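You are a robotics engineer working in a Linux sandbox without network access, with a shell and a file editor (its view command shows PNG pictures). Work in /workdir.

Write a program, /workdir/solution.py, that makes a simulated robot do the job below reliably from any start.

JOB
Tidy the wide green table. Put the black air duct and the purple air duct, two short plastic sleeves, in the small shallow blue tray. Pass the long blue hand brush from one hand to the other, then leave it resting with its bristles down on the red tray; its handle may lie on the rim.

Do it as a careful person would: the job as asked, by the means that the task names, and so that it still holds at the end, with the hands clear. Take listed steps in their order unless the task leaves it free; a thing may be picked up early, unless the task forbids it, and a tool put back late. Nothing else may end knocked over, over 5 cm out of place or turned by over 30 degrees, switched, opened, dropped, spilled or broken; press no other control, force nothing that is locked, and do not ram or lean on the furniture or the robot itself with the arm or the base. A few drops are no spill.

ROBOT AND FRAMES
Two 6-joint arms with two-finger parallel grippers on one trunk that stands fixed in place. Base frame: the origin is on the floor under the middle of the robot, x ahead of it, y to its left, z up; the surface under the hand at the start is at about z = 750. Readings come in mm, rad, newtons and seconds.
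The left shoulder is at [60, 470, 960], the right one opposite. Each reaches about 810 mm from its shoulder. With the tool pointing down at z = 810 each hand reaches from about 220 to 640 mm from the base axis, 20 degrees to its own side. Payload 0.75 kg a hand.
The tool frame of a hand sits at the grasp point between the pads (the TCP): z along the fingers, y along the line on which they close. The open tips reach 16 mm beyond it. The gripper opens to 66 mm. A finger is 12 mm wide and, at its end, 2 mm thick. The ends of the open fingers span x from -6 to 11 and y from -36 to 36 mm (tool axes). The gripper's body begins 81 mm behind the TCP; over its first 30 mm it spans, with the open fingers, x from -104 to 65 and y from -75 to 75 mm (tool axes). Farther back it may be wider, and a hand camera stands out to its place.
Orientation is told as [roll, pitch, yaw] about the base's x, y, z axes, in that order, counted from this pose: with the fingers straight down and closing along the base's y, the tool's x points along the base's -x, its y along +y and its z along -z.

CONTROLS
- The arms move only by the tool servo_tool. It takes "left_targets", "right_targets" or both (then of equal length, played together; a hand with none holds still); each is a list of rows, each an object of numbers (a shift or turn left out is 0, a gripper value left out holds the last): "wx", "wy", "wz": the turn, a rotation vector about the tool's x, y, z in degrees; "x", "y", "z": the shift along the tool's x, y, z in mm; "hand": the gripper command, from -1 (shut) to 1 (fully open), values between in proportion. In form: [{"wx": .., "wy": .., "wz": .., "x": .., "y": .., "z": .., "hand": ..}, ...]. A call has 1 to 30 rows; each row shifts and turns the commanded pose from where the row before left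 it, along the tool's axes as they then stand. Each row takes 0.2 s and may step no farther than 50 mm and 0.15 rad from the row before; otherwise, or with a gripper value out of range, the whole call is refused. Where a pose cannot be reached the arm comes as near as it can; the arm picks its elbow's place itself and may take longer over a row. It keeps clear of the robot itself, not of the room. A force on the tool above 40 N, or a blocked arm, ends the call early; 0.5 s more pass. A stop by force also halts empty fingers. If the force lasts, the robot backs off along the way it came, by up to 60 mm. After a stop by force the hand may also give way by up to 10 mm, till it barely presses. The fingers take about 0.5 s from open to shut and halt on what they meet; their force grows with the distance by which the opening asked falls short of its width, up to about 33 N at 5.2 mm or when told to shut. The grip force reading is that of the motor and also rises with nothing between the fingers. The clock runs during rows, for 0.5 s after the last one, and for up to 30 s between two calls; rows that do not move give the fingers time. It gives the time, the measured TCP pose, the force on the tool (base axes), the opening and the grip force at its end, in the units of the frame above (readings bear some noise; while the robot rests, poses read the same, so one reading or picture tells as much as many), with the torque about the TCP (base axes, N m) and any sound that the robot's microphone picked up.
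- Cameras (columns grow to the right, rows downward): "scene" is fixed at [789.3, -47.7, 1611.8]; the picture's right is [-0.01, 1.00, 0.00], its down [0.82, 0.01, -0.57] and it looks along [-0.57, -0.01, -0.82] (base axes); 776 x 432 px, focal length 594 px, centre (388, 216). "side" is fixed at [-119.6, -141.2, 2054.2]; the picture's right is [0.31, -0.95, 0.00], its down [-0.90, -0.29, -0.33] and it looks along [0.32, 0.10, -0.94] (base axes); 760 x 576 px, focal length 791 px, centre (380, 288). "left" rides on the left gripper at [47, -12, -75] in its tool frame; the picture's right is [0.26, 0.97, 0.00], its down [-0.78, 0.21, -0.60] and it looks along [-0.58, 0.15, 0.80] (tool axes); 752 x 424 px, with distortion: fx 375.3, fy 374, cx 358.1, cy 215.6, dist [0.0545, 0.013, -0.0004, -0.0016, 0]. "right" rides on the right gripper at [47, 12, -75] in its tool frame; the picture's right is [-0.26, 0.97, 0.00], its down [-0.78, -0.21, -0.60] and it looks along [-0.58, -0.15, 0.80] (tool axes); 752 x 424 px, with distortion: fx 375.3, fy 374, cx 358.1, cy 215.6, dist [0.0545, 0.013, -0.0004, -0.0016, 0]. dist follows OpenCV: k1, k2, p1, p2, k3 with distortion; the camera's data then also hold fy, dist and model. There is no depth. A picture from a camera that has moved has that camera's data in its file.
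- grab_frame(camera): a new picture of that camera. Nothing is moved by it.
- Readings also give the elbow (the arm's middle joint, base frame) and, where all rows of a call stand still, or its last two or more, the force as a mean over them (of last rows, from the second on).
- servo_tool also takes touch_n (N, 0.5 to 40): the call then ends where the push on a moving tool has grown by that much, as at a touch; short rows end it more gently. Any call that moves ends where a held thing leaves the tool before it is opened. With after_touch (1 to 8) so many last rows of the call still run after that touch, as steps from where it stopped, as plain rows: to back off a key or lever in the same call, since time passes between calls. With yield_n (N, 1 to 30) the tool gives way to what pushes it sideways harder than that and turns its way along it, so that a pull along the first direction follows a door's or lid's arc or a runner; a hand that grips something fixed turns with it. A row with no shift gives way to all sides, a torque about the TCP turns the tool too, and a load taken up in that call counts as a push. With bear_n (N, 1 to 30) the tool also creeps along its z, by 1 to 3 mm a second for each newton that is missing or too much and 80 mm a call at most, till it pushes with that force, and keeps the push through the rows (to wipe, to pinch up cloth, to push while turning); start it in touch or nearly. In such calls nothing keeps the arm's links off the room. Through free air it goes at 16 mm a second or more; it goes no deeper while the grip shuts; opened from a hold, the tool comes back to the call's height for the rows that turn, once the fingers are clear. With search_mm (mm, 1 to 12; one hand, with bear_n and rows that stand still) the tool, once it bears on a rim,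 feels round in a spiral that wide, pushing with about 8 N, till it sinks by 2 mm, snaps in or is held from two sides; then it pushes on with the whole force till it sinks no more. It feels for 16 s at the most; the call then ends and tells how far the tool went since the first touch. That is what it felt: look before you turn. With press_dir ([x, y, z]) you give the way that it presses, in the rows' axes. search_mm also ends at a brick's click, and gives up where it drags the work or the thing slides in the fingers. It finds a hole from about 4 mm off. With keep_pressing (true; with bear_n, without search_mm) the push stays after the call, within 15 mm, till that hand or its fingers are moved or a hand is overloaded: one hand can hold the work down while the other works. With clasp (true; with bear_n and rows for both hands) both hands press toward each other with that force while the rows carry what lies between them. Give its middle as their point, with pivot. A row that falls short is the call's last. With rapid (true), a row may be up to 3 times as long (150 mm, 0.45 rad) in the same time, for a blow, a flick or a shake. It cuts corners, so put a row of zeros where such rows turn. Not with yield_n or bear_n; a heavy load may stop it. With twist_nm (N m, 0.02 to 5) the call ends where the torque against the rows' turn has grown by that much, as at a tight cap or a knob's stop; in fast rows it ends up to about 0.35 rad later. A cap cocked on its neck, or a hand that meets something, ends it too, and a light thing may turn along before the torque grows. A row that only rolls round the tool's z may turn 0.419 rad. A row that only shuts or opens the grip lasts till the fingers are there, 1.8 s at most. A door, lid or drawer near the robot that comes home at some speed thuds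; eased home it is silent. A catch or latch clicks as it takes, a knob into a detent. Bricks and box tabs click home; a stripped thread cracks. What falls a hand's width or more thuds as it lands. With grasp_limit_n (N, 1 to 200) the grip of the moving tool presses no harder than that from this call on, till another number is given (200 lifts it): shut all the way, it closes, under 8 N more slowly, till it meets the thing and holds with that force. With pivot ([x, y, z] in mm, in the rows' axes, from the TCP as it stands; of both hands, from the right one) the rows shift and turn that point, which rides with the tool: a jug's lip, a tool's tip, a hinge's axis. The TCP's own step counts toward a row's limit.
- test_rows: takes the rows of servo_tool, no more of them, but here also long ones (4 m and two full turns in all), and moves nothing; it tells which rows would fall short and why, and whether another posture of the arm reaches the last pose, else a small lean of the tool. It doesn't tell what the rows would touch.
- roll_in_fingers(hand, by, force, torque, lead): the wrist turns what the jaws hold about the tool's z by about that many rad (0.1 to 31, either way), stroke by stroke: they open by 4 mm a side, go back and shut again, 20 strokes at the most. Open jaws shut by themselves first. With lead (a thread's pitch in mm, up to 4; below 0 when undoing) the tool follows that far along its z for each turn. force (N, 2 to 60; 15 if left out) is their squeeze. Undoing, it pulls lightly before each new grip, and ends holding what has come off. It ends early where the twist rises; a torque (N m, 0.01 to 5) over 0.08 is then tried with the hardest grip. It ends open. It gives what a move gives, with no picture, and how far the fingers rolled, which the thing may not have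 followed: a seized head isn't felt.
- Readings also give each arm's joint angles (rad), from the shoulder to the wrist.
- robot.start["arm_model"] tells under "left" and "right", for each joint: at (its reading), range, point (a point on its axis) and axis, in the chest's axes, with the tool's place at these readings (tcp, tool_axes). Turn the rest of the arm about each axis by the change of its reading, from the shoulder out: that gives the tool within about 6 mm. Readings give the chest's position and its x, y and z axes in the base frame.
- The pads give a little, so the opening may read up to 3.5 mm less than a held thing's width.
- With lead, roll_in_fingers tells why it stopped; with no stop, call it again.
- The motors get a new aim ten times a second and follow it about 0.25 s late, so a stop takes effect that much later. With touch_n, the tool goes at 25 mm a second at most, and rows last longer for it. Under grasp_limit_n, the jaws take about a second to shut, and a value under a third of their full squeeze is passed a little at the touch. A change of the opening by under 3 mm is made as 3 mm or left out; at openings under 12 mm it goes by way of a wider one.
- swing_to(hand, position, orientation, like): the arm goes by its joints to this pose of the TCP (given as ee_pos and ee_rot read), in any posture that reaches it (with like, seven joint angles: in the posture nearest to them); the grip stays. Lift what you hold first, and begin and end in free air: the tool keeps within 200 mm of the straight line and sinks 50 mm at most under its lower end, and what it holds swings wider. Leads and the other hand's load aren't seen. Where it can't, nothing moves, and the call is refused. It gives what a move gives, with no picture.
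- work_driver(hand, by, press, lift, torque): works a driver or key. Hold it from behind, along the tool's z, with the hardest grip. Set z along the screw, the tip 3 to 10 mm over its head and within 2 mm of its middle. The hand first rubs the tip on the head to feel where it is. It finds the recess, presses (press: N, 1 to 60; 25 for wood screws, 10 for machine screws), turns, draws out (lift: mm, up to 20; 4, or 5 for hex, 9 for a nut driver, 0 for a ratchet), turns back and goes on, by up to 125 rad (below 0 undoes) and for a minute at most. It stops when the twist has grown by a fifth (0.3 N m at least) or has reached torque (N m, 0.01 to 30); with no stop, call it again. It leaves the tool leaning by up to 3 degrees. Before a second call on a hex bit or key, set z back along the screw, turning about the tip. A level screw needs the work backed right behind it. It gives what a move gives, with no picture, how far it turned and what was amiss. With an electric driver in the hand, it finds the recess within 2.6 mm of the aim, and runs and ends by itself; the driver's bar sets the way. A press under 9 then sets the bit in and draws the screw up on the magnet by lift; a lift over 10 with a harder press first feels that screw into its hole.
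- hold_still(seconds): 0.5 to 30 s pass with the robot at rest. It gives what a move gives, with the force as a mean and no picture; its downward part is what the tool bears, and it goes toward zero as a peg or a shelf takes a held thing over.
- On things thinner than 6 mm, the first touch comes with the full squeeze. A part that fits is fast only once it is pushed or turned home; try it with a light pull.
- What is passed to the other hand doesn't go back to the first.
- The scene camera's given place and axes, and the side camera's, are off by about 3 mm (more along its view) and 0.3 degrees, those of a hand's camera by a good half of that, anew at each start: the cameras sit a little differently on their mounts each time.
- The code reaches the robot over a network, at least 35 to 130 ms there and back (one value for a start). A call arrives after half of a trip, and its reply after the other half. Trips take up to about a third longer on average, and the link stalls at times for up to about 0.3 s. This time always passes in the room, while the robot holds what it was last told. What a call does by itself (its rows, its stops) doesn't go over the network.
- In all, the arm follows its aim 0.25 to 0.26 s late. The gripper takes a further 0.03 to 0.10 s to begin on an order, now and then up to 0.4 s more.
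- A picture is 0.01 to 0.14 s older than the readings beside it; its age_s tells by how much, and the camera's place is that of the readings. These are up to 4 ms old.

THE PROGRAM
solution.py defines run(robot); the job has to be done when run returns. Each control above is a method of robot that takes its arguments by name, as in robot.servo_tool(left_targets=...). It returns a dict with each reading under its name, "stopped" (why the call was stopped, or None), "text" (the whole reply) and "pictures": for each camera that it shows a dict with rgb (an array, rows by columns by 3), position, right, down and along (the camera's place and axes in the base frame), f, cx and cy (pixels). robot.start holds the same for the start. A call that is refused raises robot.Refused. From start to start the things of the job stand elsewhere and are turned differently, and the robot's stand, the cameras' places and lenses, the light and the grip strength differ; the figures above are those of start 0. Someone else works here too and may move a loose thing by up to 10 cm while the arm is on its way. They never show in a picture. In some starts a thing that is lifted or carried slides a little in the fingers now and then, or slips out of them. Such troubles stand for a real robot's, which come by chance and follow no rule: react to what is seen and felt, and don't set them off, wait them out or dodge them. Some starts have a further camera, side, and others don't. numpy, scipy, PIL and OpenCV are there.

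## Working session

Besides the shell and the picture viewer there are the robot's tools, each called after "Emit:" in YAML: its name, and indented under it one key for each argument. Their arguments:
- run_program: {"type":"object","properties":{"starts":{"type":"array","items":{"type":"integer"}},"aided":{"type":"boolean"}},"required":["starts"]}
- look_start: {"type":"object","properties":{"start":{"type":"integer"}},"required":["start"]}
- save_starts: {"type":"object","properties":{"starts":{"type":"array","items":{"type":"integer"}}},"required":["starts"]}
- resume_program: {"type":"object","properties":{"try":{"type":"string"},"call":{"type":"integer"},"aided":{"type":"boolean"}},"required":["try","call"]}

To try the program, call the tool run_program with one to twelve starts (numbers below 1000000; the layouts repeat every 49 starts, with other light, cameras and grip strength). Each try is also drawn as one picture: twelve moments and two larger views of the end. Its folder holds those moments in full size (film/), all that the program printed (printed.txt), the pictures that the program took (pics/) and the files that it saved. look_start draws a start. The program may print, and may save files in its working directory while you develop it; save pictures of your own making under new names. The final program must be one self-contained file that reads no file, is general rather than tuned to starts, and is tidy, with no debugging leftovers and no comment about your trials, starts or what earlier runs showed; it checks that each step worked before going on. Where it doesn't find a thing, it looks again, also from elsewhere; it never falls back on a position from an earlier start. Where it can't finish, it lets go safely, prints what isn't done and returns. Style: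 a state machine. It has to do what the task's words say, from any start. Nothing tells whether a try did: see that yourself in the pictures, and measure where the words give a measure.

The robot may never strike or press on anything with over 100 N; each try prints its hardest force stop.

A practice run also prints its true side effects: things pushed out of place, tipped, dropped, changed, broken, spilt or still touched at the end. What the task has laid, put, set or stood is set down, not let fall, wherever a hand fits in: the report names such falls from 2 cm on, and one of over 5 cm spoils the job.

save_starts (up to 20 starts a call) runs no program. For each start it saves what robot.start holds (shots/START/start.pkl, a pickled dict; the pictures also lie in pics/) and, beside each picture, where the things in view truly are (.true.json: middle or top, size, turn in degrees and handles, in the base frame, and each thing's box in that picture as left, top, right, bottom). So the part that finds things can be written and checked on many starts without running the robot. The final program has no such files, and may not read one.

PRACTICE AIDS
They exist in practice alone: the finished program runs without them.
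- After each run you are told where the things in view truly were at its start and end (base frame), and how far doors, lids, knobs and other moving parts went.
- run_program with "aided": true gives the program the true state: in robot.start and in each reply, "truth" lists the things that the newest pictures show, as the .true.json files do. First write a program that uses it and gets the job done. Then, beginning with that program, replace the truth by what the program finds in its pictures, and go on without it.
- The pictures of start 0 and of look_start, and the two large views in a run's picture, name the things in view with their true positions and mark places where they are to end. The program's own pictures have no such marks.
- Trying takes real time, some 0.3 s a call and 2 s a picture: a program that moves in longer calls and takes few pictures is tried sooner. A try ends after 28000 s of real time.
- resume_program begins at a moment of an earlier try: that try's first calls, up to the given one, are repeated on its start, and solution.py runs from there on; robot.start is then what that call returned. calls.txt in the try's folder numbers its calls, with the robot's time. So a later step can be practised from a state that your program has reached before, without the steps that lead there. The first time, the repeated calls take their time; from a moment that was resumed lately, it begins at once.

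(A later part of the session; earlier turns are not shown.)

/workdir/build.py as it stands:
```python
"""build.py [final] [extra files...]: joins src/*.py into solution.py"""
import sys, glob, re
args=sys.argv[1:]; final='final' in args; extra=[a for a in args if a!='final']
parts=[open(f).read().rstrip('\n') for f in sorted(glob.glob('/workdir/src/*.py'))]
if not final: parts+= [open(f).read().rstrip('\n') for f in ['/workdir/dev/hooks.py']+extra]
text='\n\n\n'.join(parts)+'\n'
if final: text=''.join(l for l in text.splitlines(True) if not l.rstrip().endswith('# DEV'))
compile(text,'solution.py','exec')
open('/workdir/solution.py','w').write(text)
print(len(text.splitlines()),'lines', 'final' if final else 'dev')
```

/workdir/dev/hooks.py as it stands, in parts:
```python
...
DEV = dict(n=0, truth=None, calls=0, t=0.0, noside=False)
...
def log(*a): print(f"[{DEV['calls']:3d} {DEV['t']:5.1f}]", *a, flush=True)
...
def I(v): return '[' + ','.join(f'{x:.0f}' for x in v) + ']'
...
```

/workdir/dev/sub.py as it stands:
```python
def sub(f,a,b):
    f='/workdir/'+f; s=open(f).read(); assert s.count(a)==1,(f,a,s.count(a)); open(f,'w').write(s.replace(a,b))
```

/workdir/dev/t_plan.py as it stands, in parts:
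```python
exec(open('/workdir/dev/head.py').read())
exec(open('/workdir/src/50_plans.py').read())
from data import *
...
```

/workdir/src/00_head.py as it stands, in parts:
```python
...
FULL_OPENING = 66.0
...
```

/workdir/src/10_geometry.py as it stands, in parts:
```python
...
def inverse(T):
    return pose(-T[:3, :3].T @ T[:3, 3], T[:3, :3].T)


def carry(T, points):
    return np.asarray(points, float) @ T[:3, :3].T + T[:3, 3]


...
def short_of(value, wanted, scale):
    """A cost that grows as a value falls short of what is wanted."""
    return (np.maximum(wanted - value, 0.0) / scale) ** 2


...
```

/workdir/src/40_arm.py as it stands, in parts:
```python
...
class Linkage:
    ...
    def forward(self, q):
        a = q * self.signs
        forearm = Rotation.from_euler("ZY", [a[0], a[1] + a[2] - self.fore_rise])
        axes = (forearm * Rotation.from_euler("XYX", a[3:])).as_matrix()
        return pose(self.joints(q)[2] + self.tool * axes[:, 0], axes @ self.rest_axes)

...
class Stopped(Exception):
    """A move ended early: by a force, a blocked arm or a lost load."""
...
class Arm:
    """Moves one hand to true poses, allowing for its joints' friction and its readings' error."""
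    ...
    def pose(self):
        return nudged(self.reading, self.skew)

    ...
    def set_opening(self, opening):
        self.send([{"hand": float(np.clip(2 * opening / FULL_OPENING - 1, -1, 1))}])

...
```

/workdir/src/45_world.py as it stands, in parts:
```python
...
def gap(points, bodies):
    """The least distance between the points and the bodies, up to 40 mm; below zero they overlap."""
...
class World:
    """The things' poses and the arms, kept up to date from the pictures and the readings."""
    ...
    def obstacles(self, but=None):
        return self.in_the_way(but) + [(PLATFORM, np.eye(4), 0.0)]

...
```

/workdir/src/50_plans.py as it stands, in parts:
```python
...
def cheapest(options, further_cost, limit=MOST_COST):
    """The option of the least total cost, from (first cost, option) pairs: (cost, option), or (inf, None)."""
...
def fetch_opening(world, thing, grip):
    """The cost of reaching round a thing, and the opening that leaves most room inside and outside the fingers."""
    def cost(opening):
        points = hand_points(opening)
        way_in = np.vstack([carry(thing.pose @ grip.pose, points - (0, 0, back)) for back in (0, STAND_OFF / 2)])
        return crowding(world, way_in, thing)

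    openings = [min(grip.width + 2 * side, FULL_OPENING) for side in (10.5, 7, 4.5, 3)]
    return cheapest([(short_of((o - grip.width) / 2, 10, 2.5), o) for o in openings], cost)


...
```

View /workdir/runs/017_start4/film.png

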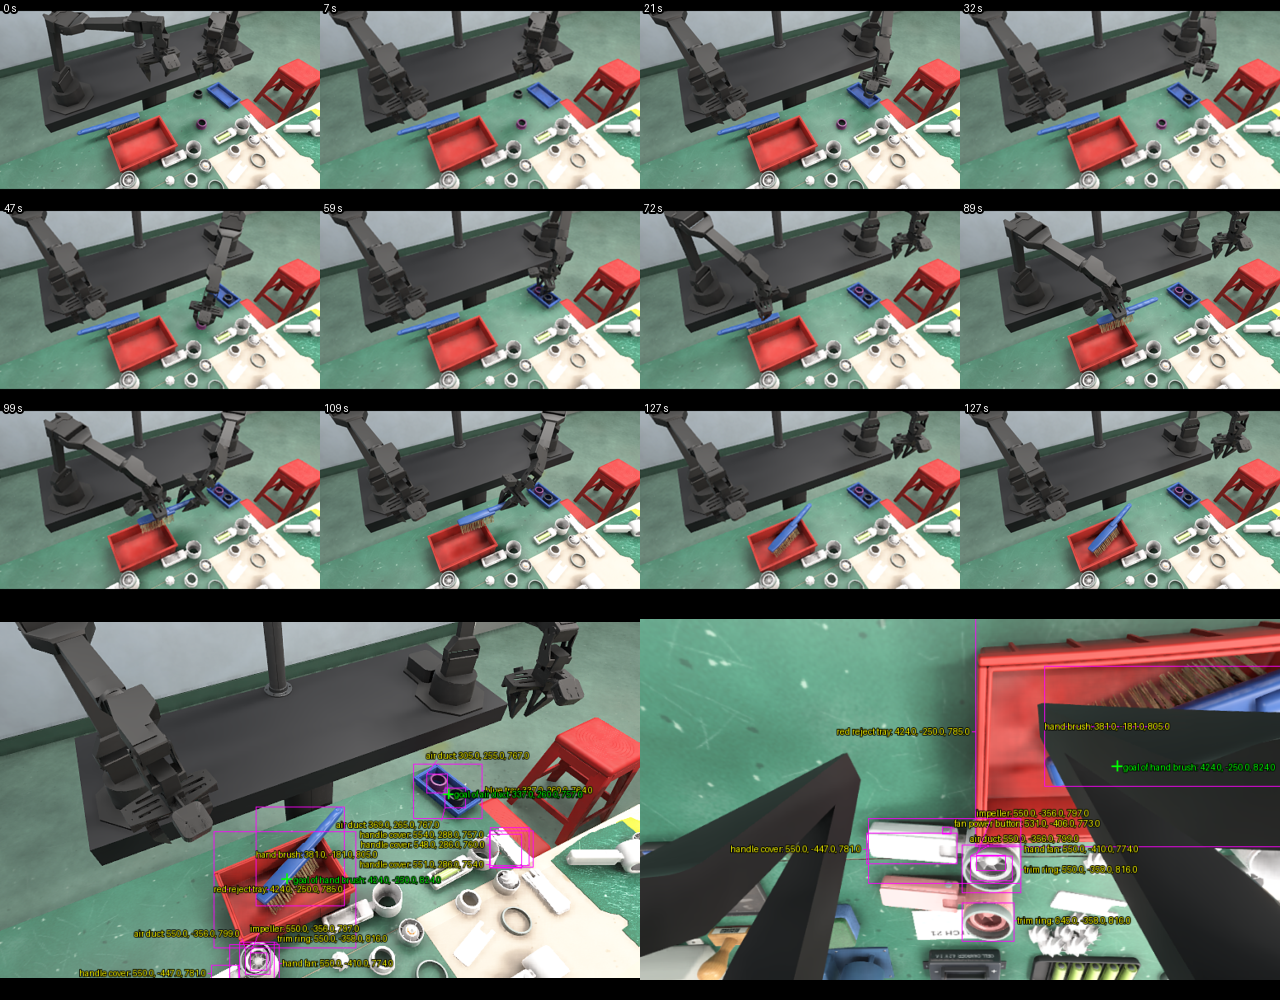

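Emit:
run_program:
  starts: [49,99,149,199,251,301,351,402,452,503,553,603]
  aided: true

```text
start 49: the program ran to its end; ended at 155 s after 109 calls; force stops 0; side effects: none; picture: runs/018_start49/film.png
truly, at the start (base frame, mm): air duct middle [325.0, 70.0, 763.0], turned 175.0 degrees; blue tray middle [391.0, 182.0, 764.0], turned 20.0 degrees; air duct middle [412.0, 55.0, 763.0], turned 106.0 degrees; hand brush middle [310.0, -139.0, 789.0], turned -90.0 degrees; red reject tray middle [425.0, -200.0, 785.0], turned -90.0 degrees; trim ring middle [550.0, -309.0, 816.0], turned -90.0 degrees; fan power button middle [526.0, 195.0, 773.0], slid to -0.0 (shut 0.0, open 2.0); battery cell middle [545.0, 147.0, 768.0], turned -90.0 degrees; air duct middle [550.0, -306.0, 799.0], turned -90.0 degrees; impeller middle [550.0, -306.0, 797.0], turned -90.0 degrees; fan housing middle [545.0, 190.0, 774.0], turned -90.0 degrees; fan housing middle [539.0, -70.0, 774.0], turned -95.0 degrees; fan power button middle [531.0, -356.0, 773.0], slid to -0.0 (shut 0.0, open 2.0); hand fan middle [550.0, -361.0, 774.0], turned -90.0 degrees; motor lead middle [574.0, 261.0, 789.0]
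truly, at the end (base frame, mm): air duct middle [421.0, 194.0, 767.0], turned -163.0 degrees; blue tray middle [391.0, 182.0, 764.0], turned 20.0 degrees; air duct middle [360.0, 172.0, 767.0], turned 50.0 degrees; hand brush middle [427.0, -155.0, 803.0], turned -90.0 degrees; red reject tray middle [425.0, -200.0, 785.0], turned -90.0 degrees; trim ring middle [550.0, -309.0, 816.0], turned -90.0 degrees; fan power button middle [531.0, -356.0, 773.0], slid to -0.0 (shut 0.0, open 2.0); handle cover middle [550.0, -397.0, 781.0], turned -90.0 degrees; air duct middle [550.0, -306.0, 799.0], turned -90.0 degrees; impeller middle [550.0, -306.0, 797.0], turned -90.0 degrees; hand fan middle [550.0, -361.0, 774.0], turned -90.0 degrees; handle cover middle [548.0, 336.0, 760.0], turned -6.0 degrees; handle cover middle [554.0, 338.0, 757.0], turned 7.0 degrees; handle cover middle [551.0, 336.0, 754.0], turned -3.0 degrees; motor lead middle [574.0, 261.0, 789.0]; fan power button middle [526.0, 195.0, 773.0], slid to -0.0 (shut 0.0, open 2.0)
truly, parts that move: fan power button slides from 0 (shut) to 2 (open) mm: -0 at the start, -0 to -0 on the way, -0 at the end; cell spring slides from 0 (shut) to 3 (open) mm: 1.3 at the start, -0 to 1.3 on the way, -0 at the end; motor shaft turns from 0 (shut) to 360 (open) degrees: 0 at the start, 0 to 0 on the way, 0 at the end
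surv appr pick appr appr pick stow veri appr pick stow veri appr pick pres(l41r30Nr-15) take lay(r-56f30F) veri chec
The job is done.

start 99: the program ran to its end; ended at 158 s after 102 calls; force stops 0; side effects: none; picture: runs/018_start99/film.png
truly, at the start (base frame, mm): air duct middle [285.0, 51.0, 763.0], turned 80.0 degrees; blue tray middle [292.0, 187.0, 764.0], turned -88.0 degrees; air duct middle [401.0, 182.0, 763.0], turned -4.0 degrees; hand brush middle [241.0, -251.0, 789.0], turned -83.0 degrees; red reject tray middle [375.0, -200.0, 785.0], turned -90.0 degrees; fan power button middle [476.0, 195.0, 773.0], slid to -0.0 (shut 0.0, open 2.0); battery cell middle [495.0, 147.0, 768.0], turned -90.0 degrees; fan housing middle [495.0, 190.0, 774.0], turned -90.0 degrees; motor lead middle [524.0, 261.0, 789.0]; trim ring middle [500.0, -308.0, 816.0], turned -90.0 degrees; air duct middle [570.0, 150.0, 763.0], turned -90.0 degrees; fan housing middle [489.0, -70.0, 774.0], turned -95.0 degrees; impeller middle [572.0, 255.0, 789.0], turned -90.0 degrees; air duct middle [500.0, -306.0, 799.0], turned -90.0 degrees; impeller middle [500.0, -306.0, 797.0], turned -90.0 degrees; motor shaft middle [572.0, -5.0, 780.0], turned to 0.0 degrees (shut 0.0, open 360.0)
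truly, at the end (base frame, mm): air duct middle [294.0, 153.0, 767.0], turned 112.0 degrees; blue tray middle [292.0, 187.0, 764.0], turned -88.0 degrees; air duct middle [291.0, 220.0, 767.0], turned 73.0 degrees; hand brush middle [395.0, -234.0, 801.0], turned 106.0 degrees; red reject tray middle [375.0, -200.0, 785.0], turned -90.0 degrees; trim ring middle [500.0, -308.0, 816.0], turned -90.0 degrees; fan power button middle [481.0, -356.0, 773.0], slid to -0.0 (shut 0.0, open 2.0); handle cover middle [500.0, -397.0, 781.0], turned -90.0 degrees; air duct middle [500.0, -306.0, 799.0], turned -90.0 degrees; impeller middle [500.0, -306.0, 797.0], turned -90.0 degrees; hand fan middle [500.0, -361.0, 774.0], turned -90.0 degrees; motor core middle [500.0, -303.0, 772.0], turned -90.0 degrees; handle cover middle [498.0, 336.0, 760.0], turned -6.0 degrees; handle cover middle [504.0, 338.0, 757.0], turned 7.0 degrees; handle cover middle [498.0, 338.0, 751.0], turned 4.0 degrees; handle cover middle [501.0, 336.0, 754.0], turned -3.0 degrees
truly, parts that move: fan power button slides from 0 (shut) to 2 (open) mm: -0 at the start, -0 to -0 on the way, -0 at the end; motor shaft turns from 0 (shut) to 360 (open) degrees: 0 at the start, 0 to 0 on the way, 0 at the end; cell spring slides from 0 (shut) to 3 (open) mm: 1.3 at the start, 1.3 to 1.3 on the way, 1.3 at the end
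surv appr pick stow veri appr pick stow veri appr pick pres(r6r11F) take lay(l-97f40F) veri chec
The job is done.

start 149: the program ran to its end; ended at 139 s after 107 calls; force stops 0; side effects: none; picture: runs/018_start149/film.png
truly, at the start (base frame, mm): air duct middle [401.0, 81.0, 763.0], turned -125.0 degrees; blue tray middle [398.0, 219.0, 764.0], turned -103.0 degrees; air duct middle [383.0, -22.0, 763.0], turned -75.0 degrees; hand brush middle [281.0, -312.0, 789.0], turned 90.0 degrees; red reject tray middle [425.0, -250.0, 785.0], turned -90.0 degrees; fan power button middle [526.0, 145.0, 773.0], slid to -0.0 (shut 0.0, open 2.0); battery cell middle [545.0, 97.0, 768.0], turned -90.0 degrees; fan housing middle [545.0, 140.0, 774.0], turned -90.0 degrees; cell spring middle [545.0, 63.0, 763.0], slid to 1.3 (shut 0.0, open 3.0); trim ring middle [550.0, -359.0, 816.0], turned -90.0 degrees; motor lead middle [574.0, 211.0, 789.0]; air duct middle [550.0, -356.0, 799.0], turned -90.0 degrees; impeller middle [550.0, -356.0, 797.0], turned -90.0 degrees; fan housing middle [539.0, -120.0, 774.0], turned -95.0 degrees; air duct middle [620.0, 100.0, 763.0], turned -90.0 degrees; impeller middle [622.0, 205.0, 789.0], turned -90.0 degrees
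truly, at the end (base frame, mm): air duct middle [394.0, 190.0, 767.0], turned -109.0 degrees; blue tray middle [400.0, 223.0, 764.0], turned -103.0 degrees; air duct middle [407.0, 259.0, 767.0], turned -10.0 degrees; hand brush middle [389.0, -182.0, 804.0], turned -64.0 degrees; red reject tray middle [425.0, -250.0, 785.0], turned -90.0 degrees; trim ring middle [550.0, -359.0, 816.0], turned -90.0 degrees; air duct middle [550.0, -356.0, 799.0], turned -90.0 degrees; fan power button middle [531.0, -406.0, 773.0], slid to -0.0 (shut 0.0, open 2.0); impeller middle [550.0, -356.0, 797.0], turned -90.0 degrees; handle cover middle [550.0, -447.0, 781.0], turned -90.0 degrees; hand fan middle [550.0, -411.0, 774.0], turned -90.0 degrees; handle cover middle [548.0, 286.0, 760.0], turned -6.0 degrees; handle cover middle [554.0, 288.0, 757.0], turned 7.0 degrees; handle cover middle [548.0, 288.0, 751.0], turned 4.0 degrees; handle cover middle [551.0, 286.0, 754.0], turned -3.0 degrees; trim ring middle [645.0, -358.0, 816.0], turned -90.0 degrees
truly, parts that move: fan power button slides from 0 (shut) to 2 (open) mm: -0 at the start, -0 to -0 on the way, -0 at the end; cell spring slides from 0 (shut) to 3 (open) mm: 1.3 at the start, 1.3 to 1.3 on the way, 1.3 at the end; motor shaft turns from 0 (shut) to 360 (open) degrees: 0 at the start, 0 to 0 on the way, 0 at the end
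surv appr pick appr pick stow veri appr pick stow veri appr pick pres(r-56f10F) take lay(l55r43N) veri chec
The job is done.

start 199: the program ran to its end; ended at 147 s after 105 calls; force stops 0; side effects: none; picture: runs/018_start199/film.png
truly, at the start (base frame, mm): air duct middle [285.0, 62.0, 763.0], turned 133.0 degrees; blue tray middle [358.0, 197.0, 764.0], turned -4.0 degrees; air duct middle [384.0, 0.0, 763.0], turned 125.0 degrees; hand brush middle [247.0, -195.0, 789.0], turned 85.0 degrees; red reject tray middle [375.0, -200.0, 785.0], turned -90.0 degrees; fan power button middle [476.0, 195.0, 773.0], slid to -0.0 (shut 0.0, open 2.0); battery cell middle [495.0, 147.0, 768.0], turned -90.0 degrees; fan housing middle [495.0, 190.0, 774.0], turned -90.0 degrees; cell spring middle [495.0, 113.0, 763.0], slid to 1.3 (shut 0.0, open 3.0); motor lead middle [524.0, 261.0, 789.0]; fan power button middle [470.0, -65.0, 773.0], slid to -0.0 (shut 0.0, open 2.0); air duct middle [570.0, 150.0, 763.0], turned -90.0 degrees; fan housing middle [489.0, -70.0, 774.0], turned -95.0 degrees; impeller middle [572.0, 255.0, 789.0], turned -90.0 degrees; motor shaft middle [572.0, -5.0, 780.0], turned to 0.0 degrees (shut 0.0, open 360.0); handle cover middle [498.0, 336.0, 760.0], turned -6.0 degrees
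truly, at the end (base frame, mm): air duct middle [325.0, 198.0, 767.0], turned 69.0 degrees; blue tray middle [359.0, 197.0, 764.0], turned -4.0 degrees; air duct middle [391.0, 194.0, 767.0], turned 108.0 degrees; hand brush middle [380.0, -238.0, 802.0], turned 105.0 degrees; red reject tray middle [375.0, -200.0, 785.0], turned -90.0 degrees; trim ring middle [500.0, -308.0, 816.0], turned -90.0 degrees; fan power button middle [481.0, -356.0, 773.0], slid to -0.0 (shut 0.0, open 2.0); handle cover middle [500.0, -397.0, 781.0], turned -90.0 degrees; air duct middle [500.0, -306.0, 799.0], turned -90.0 degrees; impeller middle [500.0, -306.0, 797.0], turned -90.0 degrees; hand fan middle [500.0, -361.0, 774.0], turned -90.0 degrees; motor core middle [500.0, -303.0, 772.0], turned -90.0 degrees; handle cover middle [498.0, 336.0, 760.0], turned -6.0 degrees; handle cover middle [504.0, 338.0, 757.0], turned 7.0 degrees; handle cover middle [501.0, 336.0, 754.0], turned -3.0 degrees; handle cover middle [498.0, 338.0, 751.0], turned 4.0 degrees
truly, parts that move: fan power button slides from 0 (shut) to 2 (open) mm: -0 at the start, -0 to -0 on the way, -0 at the end; cell spring slides from 0 (shut) to 3 (open) mm: 1.3 at the start, -0 to 1.3 on the way, 1.3 at the end; motor shaft turns from 0 (shut) to 360 (open) degrees: 0 at the start, 0 to 0 on the way, 0 at the end
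surv appr pick stow veri appr pick stow veri appr pick pres(r6r11F) take lay(l-97f40F) veri chec
The job is done.

start 251: the program ran to its end; ended at 135 s after 103 calls; force stops 0; side effects: none; picture: runs/018_start251/film.png
truly, at the start (base frame, mm): air duct middle [267.0, 63.0, 763.0], turned 142.0 degrees; blue tray middle [353.0, 207.0, 764.0], turned -130.0 degrees; air duct middle [390.0, -2.0, 763.0], turned 20.0 degrees; hand brush middle [310.0, -189.0, 789.0], turned -90.0 degrees; red reject tray middle [425.0, -250.0, 785.0], turned -90.0 degrees; cell spring middle [533.0, -196.0, 764.0], slid to -0.0 (shut 0.0, open 3.0); fan housing middle [539.0, -120.0, 774.0], turned -95.0 degrees; trim ring middle [550.0, -359.0, 816.0], turned -90.0 degrees; air duct middle [550.0, -356.0, 799.0], turned -90.0 degrees; impeller middle [550.0, -356.0, 797.0], turned -90.0 degrees; impeller middle [605.0, -210.0, 757.0], turned -90.0 degrees; hand fan middle [550.0, -411.0, 774.0], turned -90.0 degrees; motor shaft middle [622.0, -55.0, 780.0], turned to 0.0 degrees (shut 0.0, open 360.0); air duct middle [642.0, -135.0, 763.0], turned -90.0 degrees; trim ring middle [645.0, -358.0, 816.0], turned -90.0 degrees; motor core middle [622.0, -55.0, 764.0], turned -90.0 degrees
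truly, at the end (base frame, mm): air duct middle [374.0, 230.0, 767.0], turned 176.0 degrees; blue tray middle [353.0, 207.0, 764.0], turned -130.0 degrees; air duct middle [332.0, 184.0, 767.0], turned 10.0 degrees; hand brush middle [433.0, -199.0, 803.0], turned -90.0 degrees; red reject tray middle [440.0, -248.0, 785.0], turned -91.0 degrees; trim ring middle [555.0, -358.0, 816.0], turned -92.0 degrees; fan power button middle [533.0, -406.0, 774.0], slid to -0.0 (shut 0.0, open 2.0); air duct middle [554.0, -356.0, 799.0], turned -92.0 degrees; impeller middle [554.0, -356.0, 797.0], turned -92.0 degrees; handle cover middle [552.0, -446.0, 782.0], turned -92.0 degrees; hand fan middle [552.0, -410.0, 774.0], turned -92.0 degrees; handle cover middle [548.0, 286.0, 760.0], turned -6.0 degrees; handle cover middle [554.0, 288.0, 757.0], turned 7.0 degrees; handle cover middle [551.0, 286.0, 754.0], turned -3.0 degrees; trim ring middle [645.0, -358.0, 816.0], turned -90.0 degrees; fan power button middle [625.0, -406.0, 773.0], slid to -0.0 (shut 0.0, open 2.0)
truly, parts that move: cell spring slides from 0 (shut) to 3 (open) mm: -0 at the start, -0 to 1.3 on the way, -0 at the end; motor shaft turns from 0 (shut) to 360 (open) degrees: 0 at the start, 0 to 0 on the way, 0 at the end; fan power button slides from 0 (shut) to 2 (open) mm: -0 at the start, -0 to -0 on the way, -0 at the end
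surv appr pick stow veri appr pick stow veri appr pick pres(l41r30Nr-30) take lay(r-56f30F) veri chec
The job is done.

start 301: the program ran to its end; ended at 109 s after 94 calls; force stops 0; side effects: none; picture: runs/018_start301/film.png
truly, at the start (base frame, mm): air duct middle [479.0, 91.0, 763.0], turned -75.0 degrees; blue tray middle [456.0, 197.0, 764.0], turned 172.0 degrees; air duct middle [476.0, 2.0, 763.0], turned 154.0 degrees; hand brush middle [301.0, -128.0, 789.0], turned -86.0 degrees; red reject tray middle [475.0, -200.0, 785.0], turned -90.0 degrees; fan power button middle [576.0, 195.0, 773.0], slid to -0.0 (shut 0.0, open 2.0); battery cell middle [595.0, 147.0, 768.0], turned -90.0 degrees; fan housing middle [595.0, 190.0, 774.0], turned -90.0 degrees; motor lead middle [624.0, 261.0, 789.0]; fan power button middle [570.0, -65.0, 773.0], slid to -0.0 (shut 0.0, open 2.0); fan housing middle [589.0, -70.0, 774.0], turned -95.0 degrees; handle cover middle [598.0, 336.0, 760.0], turned -6.0 degrees; handle cover middle [601.0, 336.0, 754.0], turned -3.0 degrees; handle cover middle [598.0, 338.0, 751.0], turned 4.0 degrees; handle cover middle [604.0, 338.0, 757.0], turned 7.0 degrees; impeller middle [672.0, 255.0, 789.0], turned -90.0 degrees
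truly, at the end (base frame, mm): air duct middle [489.0, 189.0, 767.0], turned -99.0 degrees; blue tray middle [456.0, 196.0, 764.0], turned 172.0 degrees; air duct middle [421.0, 199.0, 767.0], turned 86.0 degrees; hand brush middle [479.0, -155.0, 803.0], turned -98.0 degrees; red reject tray middle [475.0, -200.0, 785.0], turned -90.0 degrees; fan power button middle [581.0, -356.0, 773.0], slid to -0.0 (shut 0.0, open 2.0); trim ring middle [600.0, -309.0, 816.0], turned -90.0 degrees; handle cover middle [600.0, -397.0, 781.0], turned -90.0 degrees; air duct middle [600.0, -306.0, 799.0], turned -90.0 degrees; impeller middle [600.0, -306.0, 797.0], turned -90.0 degrees; hand fan middle [600.0, -361.0, 774.0], turned -90.0 degrees; handle cover middle [598.0, 336.0, 760.0], turned -6.0 degrees; handle cover middle [598.0, 338.0, 751.0], turned 4.0 degrees; handle cover middle [604.0, 338.0, 757.0], turned 7.0 degrees; handle cover middle [601.0, 336.0, 754.0], turned -3.0 degrees; motor lead middle [624.0, 261.0, 789.0]
truly, parts that move: fan power button slides from 0 (shut) to 2 (open) mm: -0 at the start, -0 to -0 on the way, -0 at the end; motor shaft turns from 0 (shut) to 360 (open) degrees: 0 at the start, 0 to 0 on the way, 0 at the end; cell spring slides from 0 (shut) to 3 (open) mm: -0 at the start, -0 to 1.3 on the way, -0 at the end
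surv appr pick stow veri appr pick stow veri appr pick pres(l41r30N) take lay(r-56f30F) veri chec
The job is done.

start 351: the program ran to its end; ended at 154 s after 112 calls; force stops 0; side effects: none; picture: runs/018_start351/film.png
truly, at the start (base frame, mm): air duct middle [307.0, 63.0, 763.0], turned -174.0 degrees; blue tray middle [433.0, 273.0, 764.0], turned -55.0 degrees; air duct middle [508.0, 39.0, 763.0], turned -88.0 degrees; hand brush middle [347.0, -189.0, 789.0], turned 87.0 degrees; red reject tray middle [475.0, -200.0, 785.0], turned -90.0 degrees; fan power button middle [576.0, 195.0, 773.0], slid to -0.0 (shut 0.0, open 2.0); fan power button middle [570.0, -65.0, 773.0], slid to -0.0 (shut 0.0, open 2.0); battery cell middle [595.0, 147.0, 768.0], turned -90.0 degrees; fan housing middle [595.0, 190.0, 774.0], turned -90.0 degrees; fan housing middle [589.0, -70.0, 774.0], turned -95.0 degrees; motor lead middle [624.0, 261.0, 789.0]; trim ring middle [600.0, -309.0, 816.0], turned -90.0 degrees; air duct middle [600.0, -306.0, 799.0], turned -90.0 degrees; impeller middle [600.0, -306.0, 797.0], turned -90.0 degrees; air duct middle [670.0, 150.0, 763.0], turned -90.0 degrees; handle cover middle [598.0, 336.0, 760.0], turned -6.0 degrees
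truly, at the end (base frame, mm): air duct middle [450.0, 248.0, 767.0], turned -110.0 degrees; blue tray middle [431.0, 275.0, 764.0], turned -55.0 degrees; air duct middle [420.0, 306.0, 767.0], turned -9.0 degrees; hand brush middle [476.0, -249.0, 803.0], turned 91.0 degrees; red reject tray middle [478.0, -204.0, 785.0], turned -90.0 degrees; fan power button middle [581.0, -356.0, 773.0], slid to -0.0 (shut 0.0, open 2.0); trim ring middle [600.0, -309.0, 816.0], turned -90.0 degrees; handle cover middle [600.0, -397.0, 781.0], turned -90.0 degrees; air duct middle [600.0, -306.0, 799.0], turned -90.0 degrees; impeller middle [600.0, -306.0, 797.0], turned -90.0 degrees; hand fan middle [600.0, -361.0, 774.0], turned -90.0 degrees; handle cover middle [598.0, 336.0, 760.0], turned -6.0 degrees; handle cover middle [598.0, 338.0, 751.0], turned 4.0 degrees; handle cover middle [604.0, 338.0, 757.0], turned 7.0 degrees; handle cover middle [601.0, 336.0, 754.0], turned -3.0 degrees; fan housing middle [595.0, 190.0, 774.0], turned -90.0 degrees
truly, parts that move: fan power button slides from 0 (shut) to 2 (open) mm: -0 at the start, -0 to -0 on the way, -0 at the end; motor shaft turns from 0 (shut) to 360 (open) degrees: 0 at the start, 0 to 0 on the way, 0 at the end; cell spring slides from 0 (shut) to 3 (open) mm: 1.3 at the start, 1.3 to 1.3 on the way, 1.3 at the end
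surv appr pick stow veri appr pick stow veri appr pick pres(l-113f60N) take lay(r-14r22F) veri chec
The job is done.

start 402: the program ran to its end; ended at 137 s after 100 calls; force stops 0; side effects: none; picture: runs/018_start402/film.png
truly, at the start (base frame, mm): air duct middle [266.0, 201.0, 763.0], turned -117.0 degrees; blue tray middle [393.0, 269.0, 764.0], turned -79.0 degrees; air duct middle [394.0, 3.0, 763.0], turned 80.0 degrees; hand brush middle [278.0, -181.0, 789.0], turned 100.0 degrees; red reject tray middle [425.0, -200.0, 785.0], turned -90.0 degrees; fan power button middle [520.0, -64.0, 773.0], slid to -0.0 (shut 0.0, open 2.0); fan housing middle [539.0, -70.0, 774.0], turned -95.0 degrees; trim ring middle [550.0, -308.0, 816.0], turned -90.0 degrees; air duct middle [550.0, -306.0, 799.0], turned -90.0 degrees; impeller middle [550.0, -306.0, 797.0], turned -90.0 degrees; fan power button middle [526.0, 195.0, 773.0], slid to -0.0 (shut 0.0, open 2.0); fan housing middle [545.0, 191.0, 774.0], turned -90.0 degrees; battery cell middle [545.0, 147.0, 768.0], turned -90.0 degrees; impeller middle [605.0, -160.0, 757.0], turned -90.0 degrees; hand fan middle [550.0, -360.0, 774.0], turned -90.0 degrees; motor shaft middle [622.0, -5.0, 780.0], turned to 0.0 degrees (shut 0.0, open 360.0)
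truly, at the end (base frame, mm): air duct middle [400.0, 238.0, 767.0], turned -105.0 degrees; blue tray middle [393.0, 269.0, 764.0], turned -79.0 degrees; air duct middle [386.0, 301.0, 767.0], turned 152.0 degrees; hand brush middle [423.0, -244.0, 803.0], turned 91.0 degrees; red reject tray middle [425.0, -200.0, 785.0], turned -90.0 degrees; trim ring middle [550.0, -308.0, 816.0], turned -90.0 degrees; fan power button middle [531.0, -356.0, 773.0], slid to -0.0 (shut 0.0, open 2.0); handle cover middle [550.0, -397.0, 781.0], turned -90.0 degrees; air duct middle [550.0, -306.0, 799.0], turned -90.0 degrees; impeller middle [550.0, -306.0, 797.0], turned -90.0 degrees; hand fan middle [550.0, -360.0, 774.0], turned -90.0 degrees; handle cover middle [548.0, 336.0, 760.0], turned -6.0 degrees; handle cover middle [554.0, 338.0, 757.0], turned 7.0 degrees; handle cover middle [548.0, 338.0, 751.0], turned 4.0 degrees; handle cover middle [551.0, 336.0, 754.0], turned -3.0 degrees; fan power button middle [625.0, -356.0, 773.0], slid to -0.0 (shut 0.0, open 2.0)
truly, parts that move: fan power button slides from 0 (shut) to 2 (open) mm: -0 at the start, -0 to -0 on the way, -0 at the end; motor shaft turns from 0 (shut) to 360 (open) degrees: 0 at the start, 0 to 0 on the way, 0 at the end; cell spring slides from 0 (shut) to 3 (open) mm: 1.3 at the start, 1.3 to 1.3 on the way, 1.3 at the end
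surv appr pick stow veri appr pick stow veri appr pick pres(l-113f10F) take lay(r6r22F) veri chec
The job is done.

start 452: the program ran to its end; ended at 166 s after 114 calls; force stops 0; side effects: none; picture: runs/018_start452/film.png
truly, at the start (base frame, mm): air duct middle [263.0, -33.0, 763.0], turned -64.0 degrees; blue tray middle [395.0, 291.0, 764.0], turned 59.0 degrees; air duct middle [401.0, 54.0, 763.0], turned -146.0 degrees; hand brush middle [264.0, -277.0, 789.0], turned 79.0 degrees; red reject tray middle [425.0, -200.0, 785.0], turned -90.0 degrees; fan power button middle [526.0, 195.0, 773.0], slid to -0.0 (shut 0.0, open 2.0); cell spring middle [545.0, 113.0, 763.0], slid to 1.3 (shut 0.0, open 3.0); battery cell middle [545.0, 147.0, 768.0], turned -90.0 degrees; fan power button middle [520.0, -65.0, 773.0], slid to -0.0 (shut 0.0, open 2.0); fan housing middle [545.0, 190.0, 774.0], turned -90.0 degrees; fan housing middle [539.0, -70.0, 774.0], turned -95.0 degrees; motor lead middle [574.0, 261.0, 789.0]; cell spring middle [533.0, -146.0, 764.0], slid to -0.0 (shut 0.0, open 3.0); motor shaft middle [622.0, -5.0, 780.0], turned to 0.0 degrees (shut 0.0, open 360.0); air duct middle [620.0, 150.0, 763.0], turned -90.0 degrees; trim ring middle [550.0, -309.0, 816.0], turned -90.0 degrees
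truly, at the end (base frame, mm): air duct middle [373.0, 267.0, 767.0], turned -83.0 degrees; blue tray middle [390.0, 291.0, 764.0], turned 57.0 degrees; air duct middle [407.0, 319.0, 767.0], turned -90.0 degrees; hand brush middle [393.0, -167.0, 802.0], turned -81.0 degrees; red reject tray middle [425.0, -200.0, 785.0], turned -90.0 degrees; trim ring middle [550.0, -309.0, 816.0], turned -90.0 degrees; fan power button middle [531.0, -356.0, 773.0], slid to -0.0 (shut 0.0, open 2.0); handle cover middle [550.0, -397.0, 781.0], turned -90.0 degrees; air duct middle [550.0, -306.0, 799.0], turned -90.0 degrees; impeller middle [550.0, -306.0, 797.0], turned -90.0 degrees; hand fan middle [550.0, -361.0, 774.0], turned -90.0 degrees; handle cover middle [548.0, 336.0, 760.0], turned -6.0 degrees; handle cover middle [554.0, 338.0, 757.0], turned 7.0 degrees; handle cover middle [548.0, 338.0, 751.0], turned 4.0 degrees; handle cover middle [551.0, 336.0, 754.0], turned -3.0 degrees; motor lead middle [574.0, 261.0, 789.0]
truly, parts that move: fan power button slides from 0 (shut) to 2 (open) mm: -0 at the start, -0 to -0 on the way, -0 at the end; cell spring slides from 0 (shut) to 3 (open) mm: 1.3 at the start, -0 to 1.3 on the way, -0 at the end; motor shaft turns from 0 (shut) to 360 (open) degrees: 0 at the start, 0 to 0 on the way, 0 at the end
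surv appr pick appr pick stow veri appr pick stow veri appr pick pres(r-56f10F) take lay(l55r43N) veri chec
The job is done.

start 503: the program ran to its end; ended at 124 s after 93 calls; force stops 0; side effects: none; picture: runs/018_start503/film.png
truly, at the start (base frame, mm): air duct middle [486.0, 128.0, 763.0], turned -151.0 degrees; blue tray middle [396.0, 265.0, 764.0], turned 81.0 degrees; air duct middle [505.0, 9.0, 763.0], turned 176.0 degrees; hand brush middle [313.0, -143.0, 789.0], turned -95.0 degrees; red reject tray middle [475.0, -200.0, 785.0], turned -90.0 degrees; fan power button middle [570.0, -64.0, 773.0], slid to -0.0 (shut 0.0, open 2.0); fan housing middle [589.0, -70.0, 774.0], turned -95.0 degrees; trim ring middle [600.0, -308.0, 816.0], turned -90.0 degrees; air duct middle [600.0, -306.0, 799.0], turned -90.0 degrees; fan power button middle [576.0, 195.0, 773.0], slid to -0.0 (shut 0.0, open 2.0); impeller middle [600.0, -306.0, 797.0], turned -90.0 degrees; fan housing middle [595.0, 191.0, 774.0], turned -90.0 degrees; battery cell middle [595.0, 147.0, 768.0], turned -90.0 degrees; impeller middle [655.0, -160.0, 757.0], turned -90.0 degrees; motor shaft middle [672.0, -5.0, 780.0], turned to 0.0 degrees (shut 0.0, open 360.0); motor core middle [672.0, -5.0, 764.0], turned -90.0 degrees
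truly, at the end (base frame, mm): air duct middle [401.0, 291.0, 767.0], turned -88.0 degrees; blue tray middle [396.0, 258.0, 764.0], turned 80.0 degrees; air duct middle [395.0, 226.0, 767.0], turned 29.0 degrees; hand brush middle [477.0, -161.0, 802.0], turned -90.0 degrees; red reject tray middle [475.0, -200.0, 785.0], turned -90.0 degrees; fan power button middle [581.0, -356.0, 773.0], slid to -0.0 (shut 0.0, open 2.0); trim ring middle [600.0, -308.0, 816.0], turned -90.0 degrees; handle cover middle [600.0, -397.0, 781.0], turned -90.0 degrees; air duct middle [600.0, -306.0, 799.0], turned -90.0 degrees; impeller middle [600.0, -306.0, 797.0], turned -90.0 degrees; hand fan middle [600.0, -360.0, 774.0], turned -90.0 degrees; handle cover middle [598.0, 336.0, 760.0], turned -6.0 degrees; handle cover middle [598.0, 338.0, 751.0], turned 4.0 degrees; handle cover middle [604.0, 338.0, 757.0], turned 7.0 degrees; handle cover middle [601.0, 336.0, 754.0], turned -3.0 degrees; fan housing middle [595.0, 191.0, 774.0], turned -90.0 degrees
truly, parts that move: fan power button slides from 0 (shut) to 2 (open) mm: -0 at the start, -0 to -0 on the way, -0 at the end; motor shaft turns from 0 (shut) to 360 (open) degrees: 0 at the start, 0 to 0 on the way, 0 at the end; cell spring slides from 0 (shut) to 3 (open) mm: 1.3 at the start, -0 to 1.3 on the way, -0 at the end
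surv appr pick stow veri appr pick stow veri appr pick pres(l49r38N) take lay(r-56f20F) veri chec
The job is done.

start 553: the program ran to its end; ended at 150 s after 116 calls; force stops 0; side effects: none; picture: runs/018_start553/film.png
truly, at the start (base frame, mm): air duct middle [360.0, 146.0, 763.0], turned 178.0 degrees; blue tray middle [301.0, 257.0, 764.0], turned 19.0 degrees; air duct middle [339.0, 34.0, 763.0], turned -65.0 degrees; hand brush middle [260.0, -139.0, 789.0], turned -90.0 degrees; red reject tray middle [375.0, -200.0, 785.0], turned -90.0 degrees; fan power button middle [476.0, 195.0, 773.0], slid to -0.0 (shut 0.0, open 2.0); cell spring middle [483.0, -146.0, 764.0], slid to -0.0 (shut 0.0, open 3.0); fan housing middle [495.0, 190.0, 774.0], turned -90.0 degrees; battery cell middle [495.0, 147.0, 768.0], turned -90.0 degrees; fan power button middle [470.0, -65.0, 773.0], slid to -0.0 (shut 0.0, open 2.0); trim ring middle [500.0, -308.0, 816.0], turned -90.0 degrees; cell spring middle [495.0, 113.0, 763.0], slid to 1.3 (shut 0.0, open 3.0); fan housing middle [489.0, -70.0, 774.0], turned -95.0 degrees; air duct middle [500.0, -306.0, 799.0], turned -90.0 degrees; impeller middle [500.0, -306.0, 797.0], turned -90.0 degrees; motor lead middle [524.0, 261.0, 789.0]
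truly, at the end (base frame, mm): air duct middle [271.0, 246.0, 767.0], turned 134.0 degrees; blue tray middle [301.0, 257.0, 764.0], turned 19.0 degrees; air duct middle [334.0, 267.0, 767.0], turned -31.0 degrees; hand brush middle [369.0, -149.0, 803.0], turned -90.0 degrees; red reject tray middle [376.0, -199.0, 785.0], turned -90.0 degrees; trim ring middle [500.0, -308.0, 816.0], turned -90.0 degrees; fan power button middle [481.0, -356.0, 773.0], slid to -0.0 (shut 0.0, open 2.0); handle cover middle [500.0, -397.0, 781.0], turned -90.0 degrees; air duct middle [500.0, -306.0, 799.0], turned -90.0 degrees; impeller middle [500.0, -306.0, 797.0], turned -90.0 degrees; hand fan middle [500.0, -361.0, 774.0], turned -90.0 degrees; handle cover middle [498.0, 336.0, 760.0], turned -6.0 degrees; handle cover middle [504.0, 338.0, 757.0], turned 7.0 degrees; handle cover middle [501.0, 336.0, 754.0], turned -3.0 degrees; handle cover middle [498.0, 338.0, 751.0], turned 4.0 degrees; motor lead middle [524.0, 261.0, 789.0]
truly, parts that move: fan power button slides from 0 (shut) to 2 (open) mm: -0 at the start, -0 to -0 on the way, -0 at the end; cell spring slides from 0 (shut) to 3 (open) mm: -0 at the start, -0 to 1.3 on the way, -0 at the end; motor shaft turns from 0 (shut) to 360 (open) degrees: 0 at the start, 0 to 0 on the way, 0 at the end
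surv appr pick appr appr pick stow veri appr pick stow veri appr pick pres(l41r30Nr-15) take lay(r-56f30F) veri chec
The job is done.

start 603: the program ran to its end; ended at 172 s after 115 calls; force stops 0; side effects: none; picture: runs/018_start603/film.png
truly, at the start (base frame, mm): air duct middle [244.0, 69.0, 763.0], turned -17.0 degrees; blue tray middle [338.0, 261.0, 764.0], turned 108.0 degrees; air duct middle [361.0, 108.0, 763.0], turned -9.0 degrees; hand brush middle [223.0, -248.0, 789.0], turned 81.0 degrees; red reject tray middle [375.0, -200.0, 785.0], turned -90.0 degrees; trim ring middle [500.0, -308.0, 816.0], turned -90.0 degrees; air duct middle [500.0, -306.0, 799.0], turned -90.0 degrees; impeller middle [500.0, -306.0, 797.0], turned -90.0 degrees; cell spring middle [483.0, -146.0, 764.0], slid to -0.0 (shut 0.0, open 3.0); motor core middle [500.0, -303.0, 772.0], turned -90.0 degrees; fan power button middle [476.0, 195.0, 773.0], slid to -0.0 (shut 0.0, open 2.0); battery cell middle [495.0, 147.0, 768.0], turned -90.0 degrees; cell spring middle [495.0, 113.0, 763.0], slid to 1.3 (shut 0.0, open 3.0); fan housing middle [489.0, -70.0, 774.0], turned -95.0 degrees; fan housing middle [495.0, 190.0, 774.0], turned -90.0 degrees; hand fan middle [500.0, -361.0, 774.0], turned -90.0 degrees
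truly, at the end (base frame, mm): air duct middle [355.0, 228.0, 767.0], turned 136.0 degrees; blue tray middle [339.0, 260.0, 764.0], turned 108.0 degrees; air duct middle [329.0, 292.0, 767.0], turned 97.0 degrees; hand brush middle [377.0, -165.0, 802.0], turned -89.0 degrees; red reject tray middle [375.0, -200.0, 785.0], turned -90.0 degrees; trim ring middle [500.0, -308.0, 816.0], turned -90.0 degrees; fan power button middle [481.0, -356.0, 773.0], slid to -0.0 (shut 0.0, open 2.0); handle cover middle [500.0, -397.0, 781.0], turned -90.0 degrees; air duct middle [500.0, -306.0, 799.0], turned -90.0 degrees; impeller middle [500.0, -306.0, 797.0], turned -90.0 degrees; hand fan middle [500.0, -361.0, 774.0], turned -90.0 degrees; handle cover middle [498.0, 336.0, 760.0], turned -6.0 degrees; motor core middle [500.0, -303.0, 772.0], turned -90.0 degrees; handle cover middle [504.0, 338.0, 757.0], turned 7.0 degrees; handle cover middle [501.0, 336.0, 754.0], turned -3.0 degrees; handle cover middle [498.0, 338.0, 751.0], turned 4.0 degrees
truly, parts that move: cell spring slides from 0 (shut) to 3 (open) mm: -0 at the start, -0 to 1.3 on the way, -0 at the end; fan power button slides from 0 (shut) to 2 (open) mm: -0 at the start, -0 to -0 on the way, -0 at the end; motor shaft turns from 0 (shut) to 360 (open) degrees: 0 at the start, 0 to 0 on the way, 0 at the end
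surv appr pick stow veri appr pick stow veri appr pick pres(r-56f10F) take lay(l55r43N) veri chec
The job is done.
```

```bash
cd /workdir; sed -n '/== approach brush/,/== take_over/p' runs/018_start251/log.txt | sed -E 's/(blue|pure|blake)\[[^ ]* ?//g' | cut -c1-170; echo; grep -E "==|blue|lag" runs/018_start503/log.txt | sed -n '/== stow black/,/== approach brush/p' | sed -E 's/(rede|brue)\[[^ ]* ?//g' | cut -c1-170 | grep -v choose; ls runs/018_start251 runs/018_start251/film | head -70 | tr '\n' ' '
```

```text
[ 52  70.6] == approach brush left l10 open 56.4 65.9
[ 52  70.6] plans left:20.0 41r30Nr-30;
[ 52  70.6] plans right:inf None;
[ 52  70.6] route left room 32 from [319,222,881] to [270,-84,878] 8
[ 54  75.2] pic 20  l[263,-89,875]sk[-13,-10,-3][-1,-2,-4] rede[-1,-4,0]60/60 brue[-0,-2,0]p-0r-0(p0t0)127/127
[ 54  75.2] == pick brush left 41r30Nr-30 open 56.4 65.9
[ 57  78.0] pic 21  l[293,-129,842]sk[-13,-11,-3][-1,-2,-4] rede[-1,-4,0]47/47 brue[0,-1,0]p-0r-0(p0t0)82/83
[ 59  79.7] pic 22  l[300,-137,832]sk[-13,-12,-2][-1,-2,-4] rede[-1,-4,-0]45/45 brue[0,-1,0]p-0r-0(p0t0)76/78
[ 61  81.4] pic 23  l[309,-149,813]sk[-14,-10,-0][-1,-2,-4] rede[-1,-3,-0]34/35 brue[-0,-2,0]p-0r-0(p0t0)62/71
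[ 63  84.0] == choose brush left 41r30Nr-30 open 28.1 65.9
[ 63  84.0] == present brush left 41r30Nr-30 open 28.1 65.9
[ 63  84.0] route left room 40 from [310,-148,955] to [388,-21,955] 7
[ 67  90.8] pic 24  l[391,-20,912]sk[-12,-9,-3][0,-2,-3] rede[-17,-6,-0]14/24 brue[-8,-3,0]p14r1(p14t14)24/30
[ 69  90.8] pic 25 held brue[-6,11,-3]p18r1(p14t14)87/87
[ 69  90.8] pic 26 scene rede[-17,-5,-0]47/121? 
[ 69  90.8] pic 27 side rede[-15,-5,-0]133/142 
[ 69  90.8] == take_over brush left -56f30F open 21.6 65.9

[ 13  18.1] == stow black duct left l10 open 46.9 66.0
[ 18  24.0] pic 7 scene blue[3,-2,0]66/78 pure[1,-1,-0]26/46
[ 18  24.0] pic 8 side blue[3,1,0]53/53 pure[1,-2,-0]40/40
[ 19  24.0] pic 9  l[410,295,816]sk[2,-1,1][-0,-1,-2] blue[2,-2,0]17/17 blake[3,-0,-1]t3(1)28/31
[ 23  31.4] == verify black duct left l10 open 55.4 66.0
[ 25  32.4] pic 10  l[358,279,882]sk[2,-0,1][0,-1,-2] blue[3,-1,0]48/48 blake[2,-1,-0]13/13
[ 25  32.4] == approach purple duct left l10 open 55.4 66.0
[ 27  36.4] == pick purple duct left l30 open 55.4 66.0
[ 36  46.0] == stow purple duct left l30 open 47.9 66.0
[ 40  54.9] pic 15 scene blue[3,-1,0]57/58 blake[2,-1,-0]0/1?
[ 40  54.9] pic 16 side blue[4,-1,0]13/13 
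[ 41  54.9] pic 17  l[393,232,815]sk[-1,-1,1][-0,-1,-2] blue[1,-1,-0]11/14? blake[2,-1,0]17/21 pure[0,-1,-0]t2(2)35/39
[ 45  62.4] == verify purple duct left l30 open 56.9 66.0
[ 47  63.2] pic 18  l[438,226,840]sk[1,3,0][-0,0,-2] blue[1,4,-0]42/42 pure[1,4,0]17/17 blake[1,4,0]8/8?
[ 47  63.2] == approach brush left l30 open 56.9 66.0
runs/018_start251: calls.txt dbg_001.jpg dbg_002.jpg dbg_003.jpg dbg_004.jpg dbg_005.jpg dbg_006.jpg dbg_007.jpg dbg_008.jpg dbg_009.jpg dbg_010.jpg dbg_011.jpg dbg_012.jpg dbg_013.jpg dbg_014.jpg dbg_015.jpg dbg_016.jpg dbg_017.jpg dbg_018.jpg dbg_019.jpg dbg_020.jpg dbg_021.jpg dbg_022.jpg dbg_023.jpg dbg_024.jpg dbg_025.jpg dbg_026.jpg dbg_027.jpg dbg_028.jpg dbg_029.jpg dbg_030.jpg dbg_031.jpg dbg_032.jpg dbg_033.jpg dbg_034.jpg dbg_035.jpg dbg_036.jpg dbg_037.jpg dbg_038.jpg dbg_039.jpg dbg_040.jpg dbg_041.jpg dbg_042.jpg film film.png log.txt pics printed.txt solution.py  runs/018_start251/film: 00_0s.png 01_10s.png 02_27s.png 03_34s.png 04_49s.png 05_63s.png 06_75s.png 07_91s.png 08_103s.png 09_114s.png 10_134s.png 11_135s.png 
```

```bash
cd /workdir; cat > /tmp/p3.py <<'EOF'
import sys; sys.path.insert(0,'/workdir/dev')
from sub import sub
sub('src/50_plans.py', '''    openings = [min(grip.width + 2 * side, FULL_OPENING) for side in (10.5, 7, 4.5, 3)]
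    return cheapest([(short_of((o - grip.width) / 2, 10, 2.5), o) for o in openings], cost)
''', '''    swung = carry(thing.pose @ grip.pose @ inverse(grip.held), thing.points)
    swing = short_of(gap(swung, world.obstacles(thing)), 0, 3) if (grip.pose != grip.held).any() else 0.0
    openings = [min(grip.width + 2 * side, FULL_OPENING) for side in (10.5, 7, 4.5, 3)]
    return cheapest([(swing + short_of((o - grip.width) / 2, 10, 2.5), o) for o in openings], cost)
''')
EOF
python3 /tmp/p3.py
cat > dev/drop.py <<'EOF'
# development only: lets the held thing fall part-way through a carry
def _install_drops():
    follow = Arm.follow
    state_hook = World.debug_state
    def debug_state(self, job, state):
        DEV['state'], DEV['job'] = state.__name__, job
        state_hook(self, job, state)
    World.debug_state = debug_state
    def dropping(self, path, **kw):
        if 'drops' not in DEV:
            key = int(round(abs(self.robot.start['left_ee_pos'][0]) * 10))
            rng = np.random.default_rng(key)
            DEV['drops'] = [(n, s[rng.integers(len(s))], rng.uniform(0.15, 0.95)) for n, s in DROPS]
        for d in DEV['drops']:
            if self.load and self.load.name == d[0] and DEV['state'] == d[1] and len(path) > 4:
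                far = np.linalg.norm(self.link.forward(path[-1])[:2, 3] - self.reading[:2, 3])
                if far < 40: continue
                DEV['drops'].remove(d)
                follow(self, path[:max(1, int(len(path) * d[2]))])
                log('STOP dropping', d[0], d[1], I(self.pose[:3, 3]))
                self.set_opening(66.0); self.robot.hold_still(seconds=0.6); self.set_opening(0.0)
                raise Stopped(self, 'dropped')
        follow(self, path, **kw)
    Arm.follow = dropping
_install_drops()
EOF
echo "DROPS=[('black duct',['stow']),('purple duct',['stow']),('brush',['present','lay'])]" > /tmp/cfg.py; python3 build.py /tmp/cfg.py dev/drop.py
```

```text
1955 lines dev
```

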